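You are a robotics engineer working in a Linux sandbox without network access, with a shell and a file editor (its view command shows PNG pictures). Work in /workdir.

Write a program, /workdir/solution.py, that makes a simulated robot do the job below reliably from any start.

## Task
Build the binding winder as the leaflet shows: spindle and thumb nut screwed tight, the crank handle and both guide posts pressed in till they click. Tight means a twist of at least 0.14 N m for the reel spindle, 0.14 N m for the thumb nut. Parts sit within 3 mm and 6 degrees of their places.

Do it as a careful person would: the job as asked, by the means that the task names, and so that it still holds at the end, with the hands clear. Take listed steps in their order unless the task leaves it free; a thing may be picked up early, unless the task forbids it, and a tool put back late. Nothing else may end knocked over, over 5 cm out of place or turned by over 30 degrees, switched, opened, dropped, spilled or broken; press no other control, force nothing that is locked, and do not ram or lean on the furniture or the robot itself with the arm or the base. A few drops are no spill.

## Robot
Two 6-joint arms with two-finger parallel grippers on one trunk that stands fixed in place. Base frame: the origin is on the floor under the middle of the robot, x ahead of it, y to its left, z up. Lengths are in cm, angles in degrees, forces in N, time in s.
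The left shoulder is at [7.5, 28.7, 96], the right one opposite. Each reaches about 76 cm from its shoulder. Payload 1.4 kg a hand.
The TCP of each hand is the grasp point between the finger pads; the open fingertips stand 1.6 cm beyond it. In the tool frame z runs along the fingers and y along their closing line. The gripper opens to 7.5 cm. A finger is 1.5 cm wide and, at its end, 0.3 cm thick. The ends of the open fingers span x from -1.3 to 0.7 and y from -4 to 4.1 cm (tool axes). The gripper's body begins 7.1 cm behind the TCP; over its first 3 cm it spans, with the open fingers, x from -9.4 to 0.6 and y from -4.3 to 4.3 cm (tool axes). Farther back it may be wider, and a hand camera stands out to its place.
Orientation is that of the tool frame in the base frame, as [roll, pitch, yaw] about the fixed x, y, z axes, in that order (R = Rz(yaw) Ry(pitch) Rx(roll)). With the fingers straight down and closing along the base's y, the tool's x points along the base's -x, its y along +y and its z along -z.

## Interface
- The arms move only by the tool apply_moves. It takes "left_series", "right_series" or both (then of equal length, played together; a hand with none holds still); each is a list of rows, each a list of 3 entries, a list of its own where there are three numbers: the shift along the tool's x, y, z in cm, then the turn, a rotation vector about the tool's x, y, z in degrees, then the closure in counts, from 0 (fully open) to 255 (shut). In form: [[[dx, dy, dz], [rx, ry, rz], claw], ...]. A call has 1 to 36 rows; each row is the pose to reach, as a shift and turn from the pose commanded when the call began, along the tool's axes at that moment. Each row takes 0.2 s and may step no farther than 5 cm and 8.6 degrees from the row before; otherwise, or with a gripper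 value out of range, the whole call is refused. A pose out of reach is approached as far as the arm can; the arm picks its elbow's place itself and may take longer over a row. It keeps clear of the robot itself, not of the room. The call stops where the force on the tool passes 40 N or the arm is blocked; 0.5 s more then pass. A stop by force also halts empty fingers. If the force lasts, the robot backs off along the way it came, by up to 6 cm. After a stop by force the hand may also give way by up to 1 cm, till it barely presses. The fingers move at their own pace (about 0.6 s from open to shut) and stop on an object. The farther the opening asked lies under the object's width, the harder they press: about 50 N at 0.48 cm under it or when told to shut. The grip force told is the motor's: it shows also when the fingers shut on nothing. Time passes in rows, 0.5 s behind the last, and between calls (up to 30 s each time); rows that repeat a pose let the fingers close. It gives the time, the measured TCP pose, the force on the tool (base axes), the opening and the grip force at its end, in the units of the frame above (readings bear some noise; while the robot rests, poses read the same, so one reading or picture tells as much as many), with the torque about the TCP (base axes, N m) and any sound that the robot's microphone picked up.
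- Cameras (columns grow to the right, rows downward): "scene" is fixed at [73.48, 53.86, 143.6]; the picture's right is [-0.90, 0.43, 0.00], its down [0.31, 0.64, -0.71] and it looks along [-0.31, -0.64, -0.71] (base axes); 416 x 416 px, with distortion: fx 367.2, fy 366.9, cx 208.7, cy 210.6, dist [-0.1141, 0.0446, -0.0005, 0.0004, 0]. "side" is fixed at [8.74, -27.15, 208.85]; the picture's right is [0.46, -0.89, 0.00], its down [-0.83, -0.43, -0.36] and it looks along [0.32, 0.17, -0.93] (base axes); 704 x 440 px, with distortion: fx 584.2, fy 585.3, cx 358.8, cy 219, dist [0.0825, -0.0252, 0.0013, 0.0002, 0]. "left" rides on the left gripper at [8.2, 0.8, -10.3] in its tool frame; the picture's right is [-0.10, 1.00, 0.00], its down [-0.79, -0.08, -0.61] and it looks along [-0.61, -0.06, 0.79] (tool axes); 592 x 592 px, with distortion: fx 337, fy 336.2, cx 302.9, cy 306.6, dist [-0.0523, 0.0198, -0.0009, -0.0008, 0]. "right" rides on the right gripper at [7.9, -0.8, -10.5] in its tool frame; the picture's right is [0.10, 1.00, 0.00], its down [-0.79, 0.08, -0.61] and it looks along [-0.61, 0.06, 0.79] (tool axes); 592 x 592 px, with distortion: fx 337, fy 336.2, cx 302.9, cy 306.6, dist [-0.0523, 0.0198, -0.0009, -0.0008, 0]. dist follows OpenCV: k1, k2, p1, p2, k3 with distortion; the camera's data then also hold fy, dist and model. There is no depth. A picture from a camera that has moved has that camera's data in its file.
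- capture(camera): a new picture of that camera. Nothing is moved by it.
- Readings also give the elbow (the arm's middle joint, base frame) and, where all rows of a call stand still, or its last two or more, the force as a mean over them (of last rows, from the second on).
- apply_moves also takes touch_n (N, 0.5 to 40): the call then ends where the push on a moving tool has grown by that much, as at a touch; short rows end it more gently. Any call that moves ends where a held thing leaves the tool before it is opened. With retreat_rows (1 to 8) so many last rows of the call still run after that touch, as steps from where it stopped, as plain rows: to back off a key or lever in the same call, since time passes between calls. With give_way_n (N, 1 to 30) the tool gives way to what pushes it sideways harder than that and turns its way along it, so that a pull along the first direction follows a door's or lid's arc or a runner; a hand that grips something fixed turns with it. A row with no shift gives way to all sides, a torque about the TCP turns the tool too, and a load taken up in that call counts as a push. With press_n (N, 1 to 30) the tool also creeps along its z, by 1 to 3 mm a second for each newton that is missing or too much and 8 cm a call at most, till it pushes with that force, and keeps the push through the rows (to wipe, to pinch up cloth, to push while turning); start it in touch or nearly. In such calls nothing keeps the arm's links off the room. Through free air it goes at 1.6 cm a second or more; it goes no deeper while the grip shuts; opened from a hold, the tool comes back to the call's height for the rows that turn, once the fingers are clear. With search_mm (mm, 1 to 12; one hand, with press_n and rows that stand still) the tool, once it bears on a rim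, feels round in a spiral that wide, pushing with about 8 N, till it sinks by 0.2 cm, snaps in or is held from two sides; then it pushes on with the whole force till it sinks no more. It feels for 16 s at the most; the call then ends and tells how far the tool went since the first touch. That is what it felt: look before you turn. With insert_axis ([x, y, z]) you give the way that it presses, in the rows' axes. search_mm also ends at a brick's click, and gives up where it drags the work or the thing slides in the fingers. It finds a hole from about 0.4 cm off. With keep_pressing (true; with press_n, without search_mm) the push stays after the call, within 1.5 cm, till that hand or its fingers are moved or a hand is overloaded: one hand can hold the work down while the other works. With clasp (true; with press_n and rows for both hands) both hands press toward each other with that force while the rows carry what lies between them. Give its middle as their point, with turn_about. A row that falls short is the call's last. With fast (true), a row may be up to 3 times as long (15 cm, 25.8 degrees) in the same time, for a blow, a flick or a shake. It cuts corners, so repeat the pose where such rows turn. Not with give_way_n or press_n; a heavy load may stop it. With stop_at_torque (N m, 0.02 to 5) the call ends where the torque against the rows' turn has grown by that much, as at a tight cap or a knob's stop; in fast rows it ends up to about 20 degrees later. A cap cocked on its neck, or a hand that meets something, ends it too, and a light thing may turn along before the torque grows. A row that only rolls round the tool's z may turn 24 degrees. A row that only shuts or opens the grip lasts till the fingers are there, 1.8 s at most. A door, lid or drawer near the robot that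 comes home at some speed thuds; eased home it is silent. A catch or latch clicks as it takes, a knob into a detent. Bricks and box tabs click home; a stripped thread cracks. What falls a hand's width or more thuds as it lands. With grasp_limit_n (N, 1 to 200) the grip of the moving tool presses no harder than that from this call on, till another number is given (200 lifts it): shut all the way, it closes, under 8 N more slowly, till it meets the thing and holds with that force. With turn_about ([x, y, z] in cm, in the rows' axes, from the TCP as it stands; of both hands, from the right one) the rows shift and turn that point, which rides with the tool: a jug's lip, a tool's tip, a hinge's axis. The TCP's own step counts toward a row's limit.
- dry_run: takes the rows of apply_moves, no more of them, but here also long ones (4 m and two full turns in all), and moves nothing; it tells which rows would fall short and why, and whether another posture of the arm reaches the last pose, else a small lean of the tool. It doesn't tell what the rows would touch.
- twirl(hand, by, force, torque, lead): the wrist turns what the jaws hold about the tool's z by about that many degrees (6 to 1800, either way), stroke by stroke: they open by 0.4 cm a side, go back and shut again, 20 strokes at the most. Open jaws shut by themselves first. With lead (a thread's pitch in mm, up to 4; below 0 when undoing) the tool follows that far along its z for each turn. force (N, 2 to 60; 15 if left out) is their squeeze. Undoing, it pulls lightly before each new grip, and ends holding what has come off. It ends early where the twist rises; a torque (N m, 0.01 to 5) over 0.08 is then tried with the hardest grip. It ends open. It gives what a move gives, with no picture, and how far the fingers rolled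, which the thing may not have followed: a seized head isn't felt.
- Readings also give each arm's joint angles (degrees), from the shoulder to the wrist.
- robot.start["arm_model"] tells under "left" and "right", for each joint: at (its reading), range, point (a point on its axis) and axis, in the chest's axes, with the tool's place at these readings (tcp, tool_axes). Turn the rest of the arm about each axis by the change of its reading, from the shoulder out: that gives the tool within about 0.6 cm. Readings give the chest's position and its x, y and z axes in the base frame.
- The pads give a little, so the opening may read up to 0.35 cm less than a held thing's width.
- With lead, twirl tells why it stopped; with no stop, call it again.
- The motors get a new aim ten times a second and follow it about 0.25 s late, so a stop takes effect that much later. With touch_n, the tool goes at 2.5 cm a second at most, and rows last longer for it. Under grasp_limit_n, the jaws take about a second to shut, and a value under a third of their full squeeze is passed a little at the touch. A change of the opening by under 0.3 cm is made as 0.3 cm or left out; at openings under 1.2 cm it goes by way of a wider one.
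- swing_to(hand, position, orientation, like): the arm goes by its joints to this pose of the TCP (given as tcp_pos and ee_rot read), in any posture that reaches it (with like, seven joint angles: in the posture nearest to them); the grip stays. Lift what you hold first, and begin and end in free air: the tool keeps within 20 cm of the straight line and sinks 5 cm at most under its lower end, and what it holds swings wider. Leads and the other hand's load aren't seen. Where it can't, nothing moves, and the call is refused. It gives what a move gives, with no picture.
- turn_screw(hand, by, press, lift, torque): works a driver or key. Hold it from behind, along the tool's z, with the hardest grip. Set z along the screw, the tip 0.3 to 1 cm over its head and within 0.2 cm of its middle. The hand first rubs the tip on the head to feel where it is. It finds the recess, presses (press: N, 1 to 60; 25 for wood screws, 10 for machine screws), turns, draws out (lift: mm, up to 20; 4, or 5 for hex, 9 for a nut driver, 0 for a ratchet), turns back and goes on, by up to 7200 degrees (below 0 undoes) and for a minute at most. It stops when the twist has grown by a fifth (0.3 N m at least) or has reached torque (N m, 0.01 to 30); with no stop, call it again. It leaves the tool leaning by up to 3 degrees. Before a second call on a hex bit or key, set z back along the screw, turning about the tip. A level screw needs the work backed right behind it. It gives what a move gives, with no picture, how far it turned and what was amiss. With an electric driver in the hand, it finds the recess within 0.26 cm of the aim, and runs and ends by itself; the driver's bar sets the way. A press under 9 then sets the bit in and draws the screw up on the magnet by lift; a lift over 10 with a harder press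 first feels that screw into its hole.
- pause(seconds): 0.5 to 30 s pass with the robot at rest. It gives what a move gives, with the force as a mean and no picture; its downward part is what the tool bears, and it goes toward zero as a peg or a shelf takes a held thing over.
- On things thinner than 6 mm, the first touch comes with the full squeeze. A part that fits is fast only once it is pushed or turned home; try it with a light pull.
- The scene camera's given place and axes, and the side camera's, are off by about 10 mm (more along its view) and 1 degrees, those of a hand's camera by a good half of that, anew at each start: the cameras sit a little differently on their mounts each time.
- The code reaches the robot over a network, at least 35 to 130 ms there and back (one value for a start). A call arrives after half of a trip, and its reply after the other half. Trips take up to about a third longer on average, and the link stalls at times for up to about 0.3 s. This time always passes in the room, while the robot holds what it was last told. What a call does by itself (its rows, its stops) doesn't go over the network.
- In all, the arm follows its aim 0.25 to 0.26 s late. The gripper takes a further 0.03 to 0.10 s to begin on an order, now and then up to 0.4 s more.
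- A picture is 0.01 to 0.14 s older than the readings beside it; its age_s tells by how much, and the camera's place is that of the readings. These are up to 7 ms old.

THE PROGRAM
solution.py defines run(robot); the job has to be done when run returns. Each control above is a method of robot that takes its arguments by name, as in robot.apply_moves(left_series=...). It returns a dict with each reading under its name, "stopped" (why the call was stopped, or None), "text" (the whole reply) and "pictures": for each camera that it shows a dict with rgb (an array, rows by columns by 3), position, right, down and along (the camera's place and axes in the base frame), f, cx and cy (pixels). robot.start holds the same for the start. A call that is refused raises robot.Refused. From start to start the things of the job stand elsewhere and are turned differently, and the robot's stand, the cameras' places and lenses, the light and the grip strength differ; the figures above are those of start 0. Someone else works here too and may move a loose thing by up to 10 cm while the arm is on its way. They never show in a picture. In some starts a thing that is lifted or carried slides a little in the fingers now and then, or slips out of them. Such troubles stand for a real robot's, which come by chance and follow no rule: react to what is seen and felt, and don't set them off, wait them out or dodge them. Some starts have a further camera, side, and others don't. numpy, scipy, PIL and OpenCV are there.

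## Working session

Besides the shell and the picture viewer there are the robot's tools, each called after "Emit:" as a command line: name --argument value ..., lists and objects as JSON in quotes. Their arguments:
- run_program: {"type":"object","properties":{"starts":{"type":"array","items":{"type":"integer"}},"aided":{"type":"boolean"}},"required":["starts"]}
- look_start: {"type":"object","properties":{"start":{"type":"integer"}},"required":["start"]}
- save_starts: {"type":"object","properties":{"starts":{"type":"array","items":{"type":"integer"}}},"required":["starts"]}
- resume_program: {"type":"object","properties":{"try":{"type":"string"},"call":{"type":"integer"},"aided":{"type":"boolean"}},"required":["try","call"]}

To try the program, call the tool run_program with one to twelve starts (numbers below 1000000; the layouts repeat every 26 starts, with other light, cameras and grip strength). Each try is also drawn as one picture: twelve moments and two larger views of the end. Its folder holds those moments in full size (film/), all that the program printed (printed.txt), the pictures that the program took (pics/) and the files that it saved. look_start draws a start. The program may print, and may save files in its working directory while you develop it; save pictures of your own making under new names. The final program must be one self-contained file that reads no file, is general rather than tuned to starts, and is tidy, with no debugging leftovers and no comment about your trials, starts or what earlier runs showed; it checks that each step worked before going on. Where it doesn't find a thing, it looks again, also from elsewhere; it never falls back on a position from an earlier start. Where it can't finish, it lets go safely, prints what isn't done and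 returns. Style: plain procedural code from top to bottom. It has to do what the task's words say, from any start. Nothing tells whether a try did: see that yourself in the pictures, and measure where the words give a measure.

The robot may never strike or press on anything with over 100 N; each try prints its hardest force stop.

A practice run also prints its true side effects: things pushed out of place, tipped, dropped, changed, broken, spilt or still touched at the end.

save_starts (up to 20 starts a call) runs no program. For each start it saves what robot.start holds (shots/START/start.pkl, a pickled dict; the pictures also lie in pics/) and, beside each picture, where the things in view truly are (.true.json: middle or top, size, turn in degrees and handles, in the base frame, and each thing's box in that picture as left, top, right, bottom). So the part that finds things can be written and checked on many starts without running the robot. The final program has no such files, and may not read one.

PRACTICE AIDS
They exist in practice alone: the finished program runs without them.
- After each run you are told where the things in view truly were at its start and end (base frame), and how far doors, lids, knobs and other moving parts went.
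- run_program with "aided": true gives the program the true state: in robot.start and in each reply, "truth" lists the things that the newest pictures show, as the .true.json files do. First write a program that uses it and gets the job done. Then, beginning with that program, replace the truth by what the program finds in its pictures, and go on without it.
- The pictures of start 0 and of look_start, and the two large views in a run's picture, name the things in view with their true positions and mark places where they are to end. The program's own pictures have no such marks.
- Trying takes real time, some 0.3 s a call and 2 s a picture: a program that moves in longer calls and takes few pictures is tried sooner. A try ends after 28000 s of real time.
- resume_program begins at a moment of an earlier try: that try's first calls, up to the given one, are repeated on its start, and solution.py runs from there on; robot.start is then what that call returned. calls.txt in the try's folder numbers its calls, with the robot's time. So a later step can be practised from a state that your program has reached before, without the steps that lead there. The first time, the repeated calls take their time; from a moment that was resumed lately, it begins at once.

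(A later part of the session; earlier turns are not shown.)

View /workdir/v/a.png

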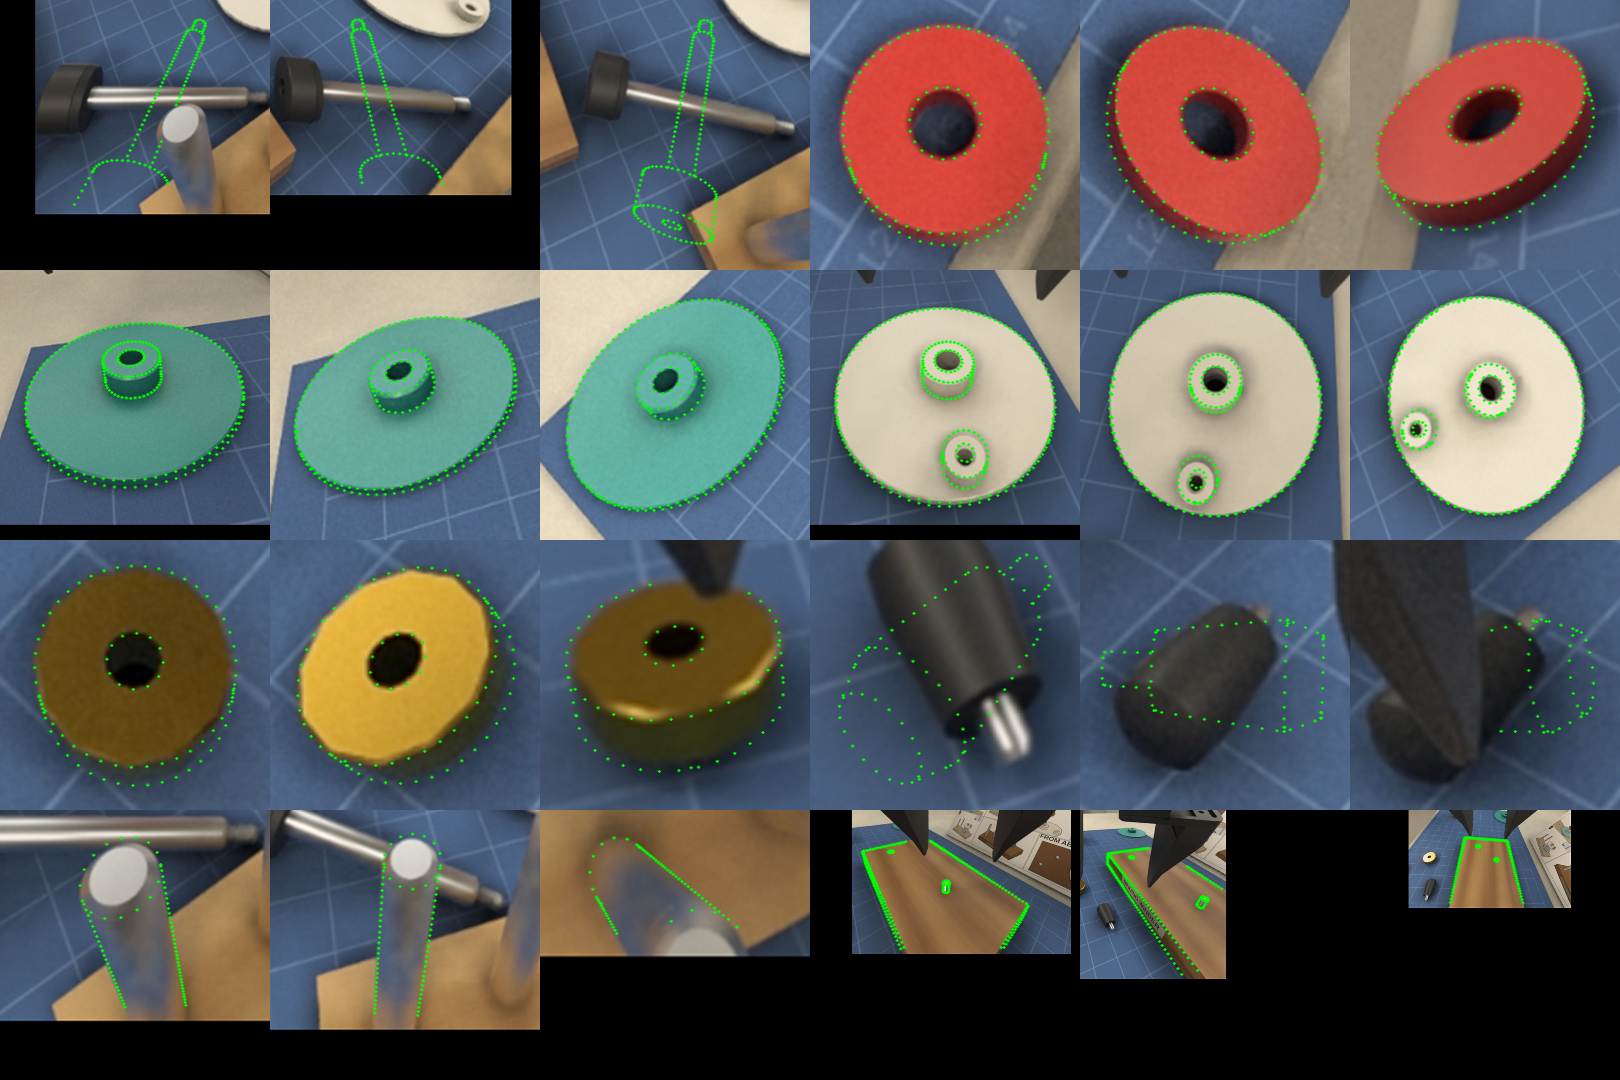

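```bash
cd /workdir && ls && cat mk.sh && wc -l src/*.py && cat src/a_head.py && cat src/b_arm.py
```

```text
body.py
cal1.pkl
cal1.py
cal2.py
cal3.pkl
cal3.py
core.py
dbg.py
kin.py
lib0.py
mk.sh
mont.py
pics
replay.py
runs
shots
solution.py
src
start0
t1.py
tr.py
v
v4.pkl
vis.py
#!/bin/bash
# usage: mk.sh [extra files]  -> solution.py ; core.py is the same without extras
cd /workdir; cat src/*.py > core.py; cat src/*.py "$@" > solution.py; python3 -c "import ast;ast.parse(open('solution.py').read())"
  108 src/a_head.py
  233 src/b_arm.py
  126 src/c_shapes.py
  211 src/d_grid.py
  102 src/e_fit.py
  780 total
"""Builds the binding winder: spindle, spacer, flanges, roll, nut, crank handle and guide posts.

Lengths are in cm, angles in degrees. The grid of the cutting mat is the reference for everything:
each hand picture is located on it, which also calibrates the arm that carries the camera.
"""
from types import SimpleNamespace

import cv2
import numpy as np
from scipy.ndimage import gaussian_filter, map_coordinates
from scipy.optimize import least_squares
from scipy.spatial import ConvexHull, cKDTree
from scipy.spatial.transform import Rotation

HANDS = ("left", "right")
OTHER = {"left": "right", "right": "left"}
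SIDE = {"left": 1, "right": -1}
UP = np.array([0.0, 0.0, 1.0])
MAT_Z = 74.3
MAT_HALF = np.array([18.5, 38.0])
CELL = 2.54

world = SimpleNamespace()


class Trouble(Exception):
    """A step did not work."""


# ---------------------------------------------------------------- poses

def spin(axis, angle):
    """Rotation matrices about the x, y or z axis."""
    a = np.radians(np.asarray(angle, float))
    R = np.zeros(a.shape + (3, 3))
    i, j = (axis + 1) % 3, (axis + 2) % 3
    R[..., axis, axis] = 1
    R[..., i, i] = R[..., j, j] = np.cos(a)
    R[..., j, i] = np.sin(a)
    R[..., i, j] = -np.sin(a)
    return R


def rot(vector):
    return Rotation.from_rotvec(np.asarray(vector, float), degrees=True).as_matrix()


def rotvec(R):
    return Rotation.from_matrix(R).as_rotvec(degrees=True)


def pose(p=(0, 0, 0), R=np.eye(3)):
    p, R = np.asarray(p, float), np.asarray(R, float)
    T = np.zeros(np.broadcast_shapes(p.shape[:-1], R.shape[:-2]) + (4, 4))
    T[..., :3, :3], T[..., :3, 3], T[..., 3, 3] = R, p, 1
    return T


def inv(T):
    return np.linalg.inv(T)


def carry(T, points):
    return np.asarray(points, float) @ np.swapaxes(T[..., :3, :3], -1, -2) + (T[:3, 3] if T.ndim == 2 else T[..., None, :3, 3])


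def shifted(T, by):
    return pose(by) @ T


def nudged(T, d):
    """T turned about its own origin by d[:3] and shifted by d[3:], both in world axes."""
    return pose(T[..., :3, 3] + d[..., 3:], rot(d[..., :3]) @ T[..., :3, :3])


def gap_between(A, B):
    """The nudge that takes B to A."""
    turn = A[..., :3, :3] @ np.swapaxes(B[..., :3, :3], -1, -2)
    return np.concatenate([rotvec(turn.reshape(-1, 3, 3)).reshape(turn.shape[:-1]), A[..., :3, 3] - B[..., :3, 3]], -1)


def turned(T, point, vector):
    return pose(point, rot(vector)) @ pose(-np.asarray(point, float)) @ T


def norm(v):
    return np.linalg.norm(v, axis=-1)


def unit(v):
    return v / np.maximum(norm(v), 1e-9)[..., None]


def wrap(angle):
    return (angle + 180) % 360 - 180


def heading(v):
    return np.degrees(np.arctan2(v[..., 1], v[..., 0]))


def tilt(T):
    return np.degrees(np.arccos(np.clip(T[2, 2], -1, 1)))


def tool_axes(azimuth, pitch):
    """Fingers leaning by pitch from straight down toward azimuth, closing along a level line."""
    return spin(2, azimuth) @ spin(1, 180 - np.asarray(pitch, float))


# ---------------------------------------------------------------- the arms

# The error model of an arm: joint offsets, sag per N m, play, shoulder mount, camera mount.
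ERROR_MEAN = np.array([0, 0, 0, 0, 0, 0, 0, .05, .05, .5, .55, .03, -.16, -.06, -.03, -.04, -.1, -.1,
                       0, -.8, 0, 0, 0, -.3, 0, 0, 0, 0, 0, 0])
ERROR_SPREAD = np.array([.01, .6, 1, 2.5, 1.2, 2.5, .001, .02, .06, .12, .15, .03, .03, .02, .02, .02, .03, .03,
                         .5, .6, 1.2, 2, 2, .5, .7, .7, .7, .6, .6, .6])
JOINT_NOISE = np.array([.07, .04, .04, .06, .07, .07])
STIFFNESS = np.radians([80, 80, 80, 10, 10, 10])


def shoulder(hand):
    return np.array([6.0, 30.0 * SIDE[hand], 96.0])


def chain(hand, q):
    """Tool poses, points on the joints' axes and those axes, for joint angles q."""
    q = np.asarray(q, float)
    A = spin(2, q[..., 0])
    B = A @ spin(1, q[..., 1])
    C = B @ spin(1, q[..., 2] - 90)
    D = C @ spin(1, q[..., 3])
    E = D @ spin(2, q[..., 4])
    R = E @ spin(0, q[..., 5]) @ spin(1, 90)
    top = shoulder(hand) + 2 * A[..., 0]
    elbow = top + 26.4 * B[..., 2]
    wrist = elbow + C @ [24.5, 0, 6]
    neck = wrist + 7.4 * D[..., 0]
    points = np.stack([top - 2 * A[..., 0], top, elbow, wrist, neck, neck], -2)
    axes = np.stack([A[..., 2], A[..., 1], A[..., 1], A[..., 1], D[..., 2], E[..., 0]], -2)
    return pose(neck + R @ [4.4, 0, 16.635], R), points, axes


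def solve(hand, T):
    """Joint angles for tool poses, and how many degrees are left to the nearest limit."""
    R = T[..., :3, :3]
    w = T[..., :3, 3] - R @ [4.4, 0, 16.635] - shoulder(hand)
    q1 = heading(w)
    M = spin(2, -q1) @ R
    z, x = M[..., 2], M[..., 0]
    dip = np.arctan2(-z[..., 2], z[..., 0])
    dip = np.where(dip < -np.pi / 2, dip + 2 * np.pi, dip)
    out, high = norm(w[..., :2]) - 2 - 7.4 * np.cos(dip), w[..., 2] + 7.4 * np.sin(dip)
    span = np.hypot(out, high)
    bend = np.arccos(np.clip((span ** 2 - 26.4 ** 2 - 25.224 ** 2) / (2 * 26.4 * 25.224), -1, 1))
    q2 = np.degrees(np.arctan2(out, high) - np.arctan2(25.224 * np.sin(bend), 26.4 + 25.224 * np.cos(bend)))
    q3 = np.degrees(bend) + 13.76
    x0 = np.stack([-np.sin(dip), 0 * dip, -np.cos(dip)], -1)
    roll = np.arctan2((x * np.cross(z, x0)).sum(-1), (x * x0).sum(-1))
    q = np.stack([q1, q2, q3, np.degrees(dip) + 90 - q2 - q3, np.degrees(np.arcsin(np.clip(z[..., 1], -1, 1))), np.degrees(roll)], -1)
    room = np.min([(51.62 - span) * 5, 165 - q3, 88 - abs(q[..., 3]), 75 - abs(q[..., 4]), 118 - abs(q[..., 5]), 100 - abs(q1), q2 + 45], axis=0)
    return q, room


def jacobian(hand, q, point=None):
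    """Turn (degrees) and shift (cm) of a point on the tool per degree of each joint."""
    T, points, axes = chain(hand, q)
    point = T[:3, 3] if point is None else point
    return np.vstack([axes.T, np.radians(np.cross(axes, point - points)).T])


def weight_torques(hand, q):
    """Roughly what gravity asks of each joint, in N m."""
    T, points, axes = chain(hand, q)
    hand_mass = T[..., :3, 3] - T[..., :3, :3] @ [2.4, 0, 7.6]
    places = np.stack([points[..., 2, :], points[..., 3, :], hand_mass], -2)
    beyond = np.array([[0, 0, 0], [1.2, 1.1, 1], [0, 1.1, 1], [0, 0, 1], [0, 0, 1], [0, 0, 1]])
    levers = beyond @ places - beyond.sum(1)[:, None] * points
    return -0.098 * (np.cross(levers, UP) * axes).sum(-1)


def true_tool(hand, q, side, x):
    """Where the tool really is at joint readings q, with the play taken up to that side."""
    T = chain(hand, q + x[..., :6] + x[..., 6:12] * weight_torques(hand, q) + x[..., 12:18] * side)[0]
    return shoulder_error(hand, x) @ T


def shoulder_error(hand, x):
    return pose(shoulder(hand) + x[..., 21:24], rot(x[..., 18:21])) @ pose(-shoulder(hand))


def camera_mount(hand, x):
    return nudged(world.arm[hand].mount, x[..., 24:30])


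def joints_for(hand, T):
    """The joint readings at which the tool really is at T, and the room left to the limits."""
    x = world.arm[hand].error
    q, room = solve(hand, inv(shoulder_error(hand, x)) @ T)
    q = q - x[:6] - x[6:12] * weight_torques(hand, q)
    return q, np.minimum(room, np.minimum(118 - abs(q[..., 5]), 88 - abs(q[..., 3])))


def tool(hand):
    arm = world.arm[hand]
    return true_tool(hand, arm.q + arm.slack, arm.side, arm.error)


def read_pose(reply, hand):
    return pose(reply[hand + "_tcp_pos"], Rotation.from_euler("xyz", reply[hand + "_ee_rot"], degrees=True).as_matrix())


def read_joints(reply, hand):
    """The joint readings, sharpened by the finer reading of the tool's place."""
    q = (np.array(reply[hand + "_joint angles"])[[0, 1, 3, 4, 5, 6]] - [0, 0, 0, 0, 90, 0])
    q = q * [-SIDE[hand], 1, 1, 1, SIDE[hand], -SIDE[hand]]
    weight = 1 / np.array([.035] * 3 + [.006] * 3)
    A = np.vstack([jacobian(hand, q) * weight[:, None], np.eye(6) / .03])
    b = np.r_[gap_between(read_pose(reply, hand), chain(hand, q)[0]) * weight, np.zeros(6)]
    return q + np.linalg.lstsq(A, b, rcond=None)[0]


def take_readings(reply):
    for hand, arm in world.arm.items():
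        if hand + "_tcp_pos" in reply:
            q = read_joints(reply, hand)
            arm.side = np.clip(arm.side + (q - arm.q) / .17, -1, 1)
            arm.slack = arm.slack * np.exp(-np.abs(q - arm.q) / [1, 6, 6, 6, 1, 1])
            arm.q, arm.gap = q, reply[hand + "_finger_gap"]
            arm.force = np.array(reply[hand + "_force"])
    world.reply = reply


def wake(robot):
    world.robot, world.arm = robot, {}
    for hand in HANDS:
        T, q = read_pose(robot.start, hand), read_joints(robot.start, hand)
        world.arm[hand] = SimpleNamespace(
            q=q, aim=q.copy(), side=np.zeros(6), slack=np.zeros(6), lead=np.zeros(6), drag=np.ones((2, 6)),
            opening=7.5, held=None, grip=None, error=ERROR_MEAN.copy(), spread=np.diag(ERROR_SPREAD ** 2), sights=[],
            mount=inv(T) @ make_view(robot.start["pictures"][hand]).T)
    take_readings(robot.start)


def friction(hand, q):
    """How far each joint trails its aim, by its load."""
    return np.array([.13, .45, .55, .65, .22, .2]) + np.array([0, .07, .08, .2, .4, .4]) * np.abs(weight_torques(hand, q))


def send(hand, aims, openings, **options):
    """Plays joint aims, one per row."""
    arm = world.arm[hand]
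    path, gaps = [arm.aim], [arm.opening]
    for aim, opening in zip(aims, np.broadcast_to(openings, len(aims))):
        step = gap_between(chain(hand, aim)[0], chain(hand, path[-1])[0])
        count = int(max(norm(step[:3]) / 7.5, norm(step[3:]) / 4.3)) + 1
        path += list(np.linspace(path[-1], aim, count + 1)[1:])
        gaps += [opening] * count
    world.heard = ""
    for first in range(1, len(path), 36):
        T = inv(chain(hand, arm.aim)[0]) @ chain(hand, path[first:first + 36])[0]
        rows = [[t[:3, 3].tolist(), rotvec(t[:3, :3]).tolist(), int(round(255 - 34 * np.clip(gap, 0, 7.5)))]
                for t, gap in zip(T, gaps[first:])]
        reply = world.robot.apply_moves(**{hand + "_series": rows}, **options)
        arm.aim, arm.opening = path[first + len(rows) - 1], gaps[first + len(rows) - 1]
        take_readings(reply)
        world.heard += str(reply.get("sound", ""))
        if reply["stopped"]:
            print("stopped:", reply["stopped"])
            return False
    return True


def drive(hand, path, opening=None, push=None, learn=True, **options):
    """Follows joint readings, one per row, aiming ahead by the friction and by the torque that a push (N) needs."""
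    arm = world.arm[hand]
    path = np.asarray(path, float)
    lead, side, before, aims = arm.lead, arm.side, arm.q, []
    for q in path:
        lead = np.clip(lead + (q - before) / .06, -1, 1)
        side = np.clip(side + (q - before) / .17, -1, 1)
        before = q
        aims.append(q + lead * friction(hand, q) * np.where(lead > 0, arm.drag[0], arm.drag[1]))
    aims = np.array(aims)
    if push is not None:
        for aim, q, force in zip(aims, path, np.broadcast_to(push, (len(path), 3))):
            aim += np.degrees(jacobian(hand, q)[3:].T @ force) / 100 / STIFFNESS
    start = arm.q
    done = send(hand, aims, arm.opening if opening is None else opening, **options)
    arm.lead = lead
    arm.side = np.where(np.abs(path - start).max(0) > 1, side, arm.side)
    if done and learn and push is None:
        sliding = (np.abs(lead) == 1) & ((arm.q - start) * lead > .25)
        seen = np.clip((arm.aim - arm.q) * lead / friction(hand, arm.q), .3, 2.2)
        for way, sign in enumerate((1, -1)):
            arm.drag[way] += .5 * (sliding & (lead == sign)) * (seen - arm.drag[way])
    return done


def paced(hand, path, speed, ease=True):
    """The joint path in rows of at most speed cm, slowing down toward its end."""
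    path = np.asarray(path)
    T = chain(hand, path)[0]
    steps = gap_between(T[1:], T[:-1])
    length = np.r_[0, np.cumsum(np.max([norm(steps[:, 3:]), norm(steps[:, :3]) / 2, np.abs(np.diff(path, axis=0)).max(1) / 2.5], axis=0) + 1e-9)]
    marks, step = [length[-1]], min(speed, .12) if ease else speed
    while marks[-1] - step > .3 * step:
        marks.append(marks[-1] - step)
        step = min(speed, step * 1.5, max(.6, .6 * marks[-1]))
    return np.column_stack([np.interp(marks[::-1], length, column) for column in path.T])


def line(A, B):
    """Poses along the straight way from A to B."""
    d = gap_between(B, A)
    count = int(max(norm(d[3:]), norm(d[:3]) / 3)) + 2
    return nudged(A, np.linspace(0, 1, count + 1)[:, None] * d)


def joint_path(hand, poses):
    """Joint readings along tool poses, starting from the present ones and allowing for the play."""
    arm = world.arm[hand]
    path, room = joints_for(hand, np.asarray(poses))
    if room[1:].min() < min(0, room[0]) - .2:
        raise Trouble("out of reach")
    side = arm.side
    for i in range(1, len(path)):
        side = np.clip(side + (path[i] - path[i - 1] + (arm.error[12:18] * side + arm.slack) * -(i > 1)) / .17, -1, 1)
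        path[i] -= arm.error[12:18] * side + arm.slack
    path[0] = arm.q
    return path


def glide(hand, goal, speed=1.0, **options):
    """Takes the tool straight to a pose."""
    return drive(hand, paced(hand, joint_path(hand, line(tool(hand), goal)), speed), **options)


def set_fingers(hand, opening, force=None, rows=4):
    options = {} if force is None else {"grasp_limit_n": force}
    return send(hand, [world.arm[hand].aim] * rows, opening, **options)
```

```bash
cd /workdir && cat src/c_shapes.py && cat src/d_grid.py
```

```text
# ---------------------------------------------------------------- shapes

def circle(radius, z, x=0.0, y=0.0, count=16):
    a = np.arange(count) * 2 * np.pi / count
    return np.column_stack([x + radius * np.cos(a), y + radius * np.sin(a), np.full(count, z)])


def corners(x, y, z):
    return np.array([[a, b, c] for a in x for b in y for c in z], float)


def hull(points):
    """A convex body: its faces' planes, its vertices and its bounding ball."""
    points = np.asarray(points, float)
    middle = (points.min(0) + points.max(0)) / 2
    return SimpleNamespace(planes=np.unique(ConvexHull(points).equations.round(5), axis=0), points=points,
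                           middle=middle, radius=norm(points - middle).max())


def skin(body, spacing):
    """Points along all edges of a convex body's triangles, about that far apart."""
    pairs = {tuple(sorted((t[i], t[i - 1]))) for t in ConvexHull(body.points).simplices for i in range(3)}
    points = np.vstack([np.linspace(*body.points[list(p)], int(norm(np.subtract(*body.points[list(p)])) / spacing) + 2) for p in pairs])
    return points[np.unique(np.round(points / (.6 * spacing)), axis=0, return_index=True)[1]]


def shape(cones=(), holes=(), box=None):
    """Cones are (r0, r1, z0, z1, x, y), holes (r, z, x, y); a box is its length, width and height."""
    cones = [tuple(c) + (0, 0)[:6 - len(c)] for c in cones]
    bodies = [hull(np.vstack([circle(r0, z0, x, y), circle(r1, z1, x, y)])) for r0, r1, z0, z1, x, y in cones]
    if box:
        bodies.append(hull(corners((-box[0] / 2, box[0] / 2), (-box[1] / 2, box[1] / 2), (0, box[2]))))
    rims = {(r, z, x, y) for r0, r1, z0, z1, x, y in cones for r, z in ((r0, z0), (r1, z1))}
    rims |= {tuple(h) + (0, 0)[:4 - len(h)] for h in holes}
    return SimpleNamespace(cones=cones, rims=sorted(rims), box=box, bodies=bodies, top=max(b.points[:, 2].max() for b in bodies),
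                           skin=np.vstack([skin(b, 1.5) for b in bodies]))


#DIMS
BASE_TOP = 2.7
STUD = np.array([4.5, 0, BASE_TOP])
POST_HOLES = np.array([[-6.0, 2.5, BASE_TOP], [-10.0, -2.5, BASE_TOP]])
SOCKET = np.array([4.3, 0, 2.0])
SHAPES = {
    "base": shape([(.4, .4, BASE_TOP, 4.1, *STUD[:2])], [(.42, BASE_TOP, *h[:2]) for h in POST_HOLES], (26, 13.6, BASE_TOP)),
    "block": shape([], [(.45, 1.8, x, 0) for x in (-4.2, 0, 4.2)], (13, 4.5, 1.8)),
    "spindle": shape([(1.8, 1.8, 0, 1.7), (.65, .65, 1.7, 10.8), (.4, .4, 10.8, 12)], [(.42, 0)]),
    "spacer": shape([(2, 2, 0, .9)], [(.7, .9), (.7, 0)]),
    "teal": shape([(5.6, 5.6, 0, .35), (1.5, 1.5, .35, 1.6)], [(.7, 1.6), (.7, 0)]),
    "roll": shape([(2.8, 2.8, 0, 5.8)], [(1.65, 5.8), (1.65, 0)]),
    "cream": shape([(1.5, 1.5, 0, .8), (5.6, 5.6, .8, 1.15), (1.3, 1.3, 1.15, 2.4), (.9, .9, 1.15, SOCKET[2], SOCKET[0], 0)],
                   [(.7, 2.4), (.35, SOCKET[2], SOCKET[0], 0)]),
    "nut": shape([(1, 1, 0, .5), (1.5, 1.5, .5, 1.5)], [(.42, 1.5), (.42, 0)]),
    "crank": shape([(.3, .3, 0, .9), (.7, .95, .9, 3.1), (.95, .7, 3.1, 3.7)]),
    "post": shape([(.4, .4, 0, 1.2), (.7, .7, 1.2, 10.9)]),
}
#END

# One finger, with its pad at y = 0, and the rest of the hand; all in the tool frame.
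FINGER = [hull([(-.6, 0, 1.55), (.55, 0, 1.55), (-.6, .3, 1.55), (.55, .3, 1.55), (-2.6, .9, -.8), (.6, .9, -.8),
                (-5.1, 0, -3.5), (-5.1, 2.3, -3.5), (-5.1, 0, -6.2), (-5.1, 3.0, -6.2), (.8, 0, -6.2), (.8, 3.0, -6.2), (.8, 2.6, -5)]),
          hull([(-5.1, y, z) for y in (0, 2.6) for z in (-3.5, -7.1)] + [(-9.4, y, z) for y in (0, 2.6) for z in (-5.3, -7.1)])]
FINGERS = {1: FINGER, -1: [hull(body.points * [1, -1, 1]) for body in FINGER]}
PALM = [hull(corners((-9.4, .8), (-4.4, 4.4), (-8.8, -6.2))),
        hull(np.vstack([circle(3.1, z, -4.4, count=8) for z in (-8.8, -20)])),
        hull(corners((-1.5, 7), (-1.2, 1.2), (-12.8, -12))),
        hull(np.vstack([circle(1.6, 0, count=8)[:, [0, 2, 1]] + (8.4, y, -12.2) for y in (-2.2, 2.2)]))]
FINGER_SKIN = np.vstack([skin(body, 1.2) for body in FINGER] + [FINGER[0].points])
PALM_SKIN = np.vstack([skin(body, 2.2) for body in PALM])


def hand_bodies(T, gap, camera=True):
    fingers = [(T @ pose((0, s * gap / 2, 0)), body) for s in (1, -1) for body in FINGERS[s]]
    return fingers + [(T, body) for body in PALM[:4 if camera else 2]]


def hand_skin(gap):
    finger = FINGER_SKIN + [0, gap / 2, 0]
    return np.vstack([finger, finger * [1, -1, 1], PALM_SKIN])


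def blocked(points, eye, bodies, margin):
    """Which points lie behind one of the convex bodies, grown by margin, as seen from eye."""
    hidden = np.zeros(len(points), bool)
    way = unit(points - eye)
    for T, body in bodies:
        middle = carry(T, body.middle) - eye
        k = np.nonzero(~hidden & (middle @ middle - np.maximum(way @ middle, 0) ** 2 < (body.radius + .5) ** 2))[0]
        if len(k):
            normals = body.planes[:, :3] @ T[:3, :3].T
            near = (points[k] - T[:3, 3]) @ normals.T + body.planes[:, 3] - margin
            rate = (eye - points[k]) @ normals.T
            t = -near / np.where(np.abs(rate) < 1e-9, 1e-9, rate)
            hidden[k] = np.where(rate < 0, t, 0).max(1).clip(0) < np.where(rate >= 0, t, 1).min(1).clip(max=1)
    return hidden


def outline(form, eye, spacing):
    """Points on the edges of a shape as seen from eye, and the edges' directions; all in the shape's frame."""
    points, ways = [], []

    def add_line(a, b):
        count = int(norm(b - a) / spacing) + 1
        points.append(a + np.outer((np.arange(count) + .5) / count, b - a))
        ways.append(np.tile(unit(b - a), (count, 1)))

    for r, z, x, y in form.rims:
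        ring = circle(r, z, x, y, int(np.clip(6.3 * r / spacing, 10, 90)))
        points.append(ring)
        ways.append(np.cross(UP, ring - (x, y, z)) / r)
    for r0, r1, z0, z1, x, y in form.cones:
        level = eye[:2] - (x, y)
        edge_on = (r0 + (r1 - r0) * (eye[2] - z0) / (z1 - z0)) / max(norm(level), 1e-6)
        if abs(edge_on) < 1:
            for a in np.radians(heading(level)) + np.arccos(edge_on) * np.array([1, -1]):
                out = np.array([np.cos(a), np.sin(a), 0])
                add_line(r0 * out + (x, y, z0), r1 * out + (x, y, z1))
    if form.box:
        c = form.bodies[-1].points
        for i, j in [(i, i + bit) for i in range(8) for bit in (1, 2, 4) if not i & bit]:
            add_line(c[i], c[j])
    points, ways = np.vstack(points), np.vstack(ways)
    seen = ~blocked(points, eye, [(np.eye(4), body) for body in form.bodies], -.01)
    return points[seen], ways[seen]


# ---------------------------------------------------------------- cameras and the mat's grid

def make_view(picture):
    U, _, V = np.linalg.svd(np.column_stack([picture["right"], picture["down"], picture["along"]]))
    K = np.array([[picture["f"], 0, picture["cx"]], [0, picture.get("fy", picture["f"]), picture["cy"]], [0, 0, 1.0]])
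    return SimpleNamespace(T=pose(picture["position"], U @ V), K=K, dist=np.array(picture.get("dist", np.zeros(5)), float),
                           rgb=picture["rgb"], smooth=cv2.GaussianBlur(picture["rgb"].astype(np.float32), (0, 0), 1.0))


def project(view, points, T=None):
    """Pixels of world points; what lies behind or far beside the camera lands outside the picture."""
    T = view.T if T is None else T
    c = (np.asarray(points, float) - T[:3, 3]) @ T[:3, :3]
    x, y = c[..., 0] / np.maximum(c[..., 2], 1e-3), c[..., 1] / np.maximum(c[..., 2], 1e-3)
    k1, k2, p1, p2, k3 = view.dist
    r2 = np.minimum(x * x + y * y, 2.2)
    g = 1 + r2 * (k1 + r2 * (k2 + r2 * k3))
    bent = np.stack([x * g + 2 * p1 * x * y + p2 * (r2 + 2 * x * x), y * g + p1 * (r2 + 2 * y * y) + 2 * p2 * x * y], -1)
    return np.where(c[..., 2:] > 1, np.clip(bent, -5, 5), -5) * view.K[[0, 1], [0, 1]] + view.K[:2, 2]


def rays(view, pixels):
    flat = cv2.undistortPointsIter(np.asarray(pixels, float).reshape(-1, 1, 2), view.K, view.dist, None, None, (3, 20, 1e-9))
    return np.column_stack([flat.reshape(-1, 2), np.ones(len(flat))])


def drop(T, directions, z=MAT_Z):
    """Where camera rays meet a level plane."""
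    d = directions @ T[:3, :3].T
    return T[:2, 3] + d[:, :2] * ((z - T[2, 3]) / np.minimum(d[:, 2], -.02))[:, None]


def in_picture(view, pixels, margin=3):
    return ((pixels > margin) & (pixels < np.array(view.rgb.shape[1::-1]) - 1 - margin)).all(-1)


def pick_pixels(image, pixels):
    flat = np.asarray(pixels, np.float32).reshape(-1, 2)
    padded = np.resize(flat, (len(flat) // 1024 + 1, 1024, 2))
    values = cv2.remap(image, padded, None, cv2.INTER_LINEAR, borderMode=cv2.BORDER_REPLICATE)
    return values.reshape((-1,) + image.shape[2:])[:len(flat)].reshape(pixels.shape[:-1] + image.shape[2:])


def is_blue(colours):
    r, g, b = np.moveaxis(colours, -1, 0)
    return (b > 1.28 * r + 3) & (b > 1.13 * g) & (g > 1.08 * r)


def grid_points(view):
    """Points on the mat's light lines, and the lines' directions there."""
    blue = cv2.morphologyEx(is_blue(view.smooth).astype(np.uint8), cv2.MORPH_CLOSE, np.ones((3, 3), np.uint8))
    inside = cv2.erode(blue, np.ones((7, 7), np.uint8), borderValue=0) > 0
    if inside.sum() < 500:
        return np.zeros((0, 2)), np.zeros((0, 2))
    light = np.log(view.rgb.astype(np.float32).sum(2) + 30)
    gx, gy, xx, xy, yy = (gaussian_filter(light, 1.4, order=o) for o in ((0, 1), (1, 0), (0, 2), (1, 1), (2, 0)))
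    angle = .5 * np.arctan2(-2 * gaussian_filter(xy * inside, 2.5), -gaussian_filter((xx - yy) * inside, 2.5))
    nx, ny = np.cos(angle), np.sin(angle)
    ridge = -(xx * nx * nx + 2 * xy * nx * ny + yy * ny * ny)
    offset = (gx * nx + gy * ny) / np.maximum(ridge, 1e-9)
    y, x = np.nonzero(inside & (np.abs(offset) < .55) & (ridge > max(.004, 2.5 * np.median(np.abs(ridge[inside])))))
    if len(x) < 50:
        return np.zeros((0, 2)), np.zeros((0, 2))
    points = np.column_stack([x + (nx * offset)[y, x], y + (ny * offset)[y, x]])
    some = points[::1 + len(points) // 3000]
    reach, near = cKDTree(points).query(some, 9)
    centred = points[near] - points[near].mean(1, keepdims=True)
    spread, way = np.linalg.eigh(np.einsum("nki,nkj->nij", centred, centred) / 9)
    straight = (spread[:, 0] < .12) & (reach[:, -1] < 9)
    return some[straight], way[straight, :, 1]


def whole_cells(view, T):
    """By how many cells the camera must shift for the mat's border to fit, and how clear that is."""
    shift, clear = np.zeros(2), np.zeros(2)
    cells = np.array([0, -1, 1, -2, 2])
    for a in (0, 1):
        along = np.arange(-MAT_HALF[1 - a], MAT_HALF[1 - a], .25)
        X = np.zeros((5, 2, 2, len(along), 3)) + [*world.mat, MAT_Z]
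        X[..., 1 - a] += along
        X[..., a] += (np.outer([-1, 1], MAT_HALF[a] + np.array([-.45, .45])) - CELL * cells[:, None, None])[..., None]
        pixels = project(view, X, T)
        blue, seen = is_blue(pick_pixels(view.smooth, pixels)), in_picture(view, pixels).all(2)
        score = (seen * (1 * (blue[:, :, 0] & ~blue[:, :, 1]) - blue[:, :, 1])).sum((1, 2)) - 3 * np.abs(cells)
        shift[a], clear[a] = CELL * cells[np.argmax(score)], np.diff(np.sort(score))[-1]
    return shift, clear


def locate_on_grid(view, rough):
    """The camera's pose and its covariance from the grid alone, or None. A rough start is first searched around."""
    pixels, way = grid_points(view)
    if len(pixels) < 40:
        return None
    at, along, across = rays(view, pixels), rays(view, pixels + way), rays(view, pixels + way[:, ::-1] * [1, -1])
    spot = drop(view.T, at)
    keep = (norm(drop(view.T, across) - spot) < CELL / 7) & (np.abs(spot - world.mat) < MAT_HALF + (9 if rough else -1.5)).all(1)
    at, along, across = at[keep], along[keep], across[keep]
    if len(at) < (300 if rough else 40):
        return None
    n, origin, d = np.arange(len(at)), world.mat + [CELL / 2, 0], np.zeros(6)

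    def slants(turn):
        T = nudged(view.T, np.r_[turn, 0, 0, 0])
        a, b = drop(T, along) - drop(T, at), drop(T, across) - drop(T, at)
        axis = (np.abs(a[:, 1]) < np.abs(a[:, 0])).astype(int)
        return np.degrees(np.arctan(a[n, axis] / (b[n, axis] + 1e-12))), axis

    if rough:
        d[:3] = least_squares(lambda turn: np.r_[slants(turn)[0], turn] / 3, d[:3], loss="cauchy").x
    slant, axis = slants(d[:3])
    good = np.abs(slant) < 8
    if good.sum() < 30:
        return None
    if rough:
        spot = drop(nudged(view.T, d), at)
        weight = good / (1 + (norm(spot - np.median(spot[good], axis=0)) / 8) ** 2)
        lifts = np.arange(-2.5, 2.51, .1)
        waves = weight * np.exp(2j * np.pi / CELL * np.outer(1 + lifts / (view.T[2, 3] - MAT_Z), (spot - view.T[:2, 3])[n, axis]))
        waves = np.column_stack([waves[:, axis == a].sum(1) for a in (0, 1)])
        best = np.argmax(np.abs(waves).sum(1))
        d[3:5] = (origin - view.T[:2, 3] - np.angle(waves[best]) * CELL / 2 / np.pi + CELL / 2) % CELL - CELL / 2
        d[5] = lifts[best]

    def misses(d):
        T = nudged(view.T, d)
        spot = drop(T, at)
        off = ((spot - origin)[n, axis] + CELL / 2) % CELL - CELL / 2
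        return (off / np.maximum(np.abs((drop(T, across) - spot)[n, axis]), 1e-3))[good]

    loose = np.array([3, 3, 3, 1.5, 1.5, 1.5]) * (1 if rough else .3)
    for scale in (3, 1.5, .6):
        fit = least_squares(lambda d: np.r_[misses(d) / scale, d / loose], d, loss="cauchy", max_nfev=15)
        d = fit.x
    if np.mean(np.abs(misses(d)) < 1) < .75:
        return None
    clear = np.full(2, np.inf)
    if rough:
        shift, clear = whole_cells(view, nudged(view.T, d))
        d[3:5] += shift
    lines = fit.jac[:-6]
    return nudged(view.T, d), np.linalg.inv(lines.T @ lines / 8 + np.diag(1 / (3 * loose) ** 2)), clear


def camera_model(hand, q, side, x):
    return true_tool(hand, q, side, x) @ camera_mount(hand, x)


def camera_slopes(hand, q, side):
    """The modelled camera poses, and how they move with each error parameter."""
    x = world.arm[hand].error
    T = camera_model(hand, q, side, x)
    slopes = [gap_between(camera_model(hand, q, side, x + e * 1e-4), T) / 1e-4 for e in np.eye(len(x))]
    return T, np.stack(slopes, -1)


def joint_scatter(slopes):
    """The covariance of the camera's pose that no calibration removes."""
    J = slopes[..., :6] * JOINT_NOISE
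    return J @ np.swapaxes(J, -1, -2) + np.diag([.02] * 3 + [.012] * 3) ** 2


def calibrate(hand):
    """Fits the arm's error model to all the pictures located so far."""
    arm = world.arm[hand]
    q, side, T, cov = (np.array(column) for column in zip(*arm.sights))
    for _ in range(3 if len(q) < 12 else 1):
        model, slopes = camera_slopes(hand, q, side)
        white = np.linalg.inv(np.linalg.cholesky(cov + joint_scatter(slopes)))
        miss, A = (white @ gap_between(T, model)[..., None])[..., 0], white @ slopes
        step = np.zeros(30)
        weight = np.ones(len(q))
        for _ in range(4):
            normal = np.einsum("n,nki,nkj->ij", weight, A, A) + np.diag(ERROR_SPREAD ** -2)
            step = np.linalg.solve(normal, np.einsum("n,nki,nk->i", weight, A, miss) + (ERROR_MEAN - arm.error) / ERROR_SPREAD ** 2)
            weight = 1 / (1 + ((miss - A @ step) ** 2).sum(1) / 25)
        arm.error, arm.spread = arm.error + step, np.linalg.inv(normal)


def look(hand, loaded=False):
    """Takes a hand picture and locates it. Unless the hand bears on something, it refines the calibration."""
    arm = world.arm[hand]
    view = make_view(world.robot.capture(camera=hand)["pictures"][hand])
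    view.hand = hand
    model, slopes = camera_slopes(hand, arm.q, arm.side)
    doubt = slopes @ arm.spread @ slopes.T
    rough = loaded or np.sqrt(np.diag(doubt))[:3].max() > .25
    view.T = model
    found = locate_on_grid(view, rough) or (None if rough else locate_on_grid(view, True))
    view.located = found is not None
    if found:
        T, cov, clear = found
        sure = np.sqrt(np.diag(doubt))[3:5] < .45
        T[:2, 3] -= sure * CELL * np.round((T[:2, 3] - model[:2, 3]) / CELL)
        view.located = (sure | (clear > 12)).all()
    if view.located:
        if not loaded and np.sqrt(np.diag(cov))[:3].max() < .3:
            arm.sights.append((arm.q, arm.side, T, cov))
            calibrate(hand)
            model, slopes = camera_slopes(hand, arm.q, arm.side)
        prior = joint_scatter(slopes) * (25 if loaded else 2) + slopes @ arm.spread @ slopes.T
        pull = np.linalg.solve(prior + cov, gap_between(T, model))
        view.T = nudged(model, prior @ pull)
        arm.slack = JOINT_NOISE ** 2 * (25 if loaded else 2) * (slopes[:, :6].T @ pull)
        view.miss = gap_between(T, model)
    else:
        view.T = tool(hand) @ camera_mount(hand, arm.error)
    view.tool = view.T @ inv(camera_mount(hand, arm.error))
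    view.hands = {h: (view.tool if h == hand else tool(h), world.arm[h].gap) for h in HANDS}
    return view
```

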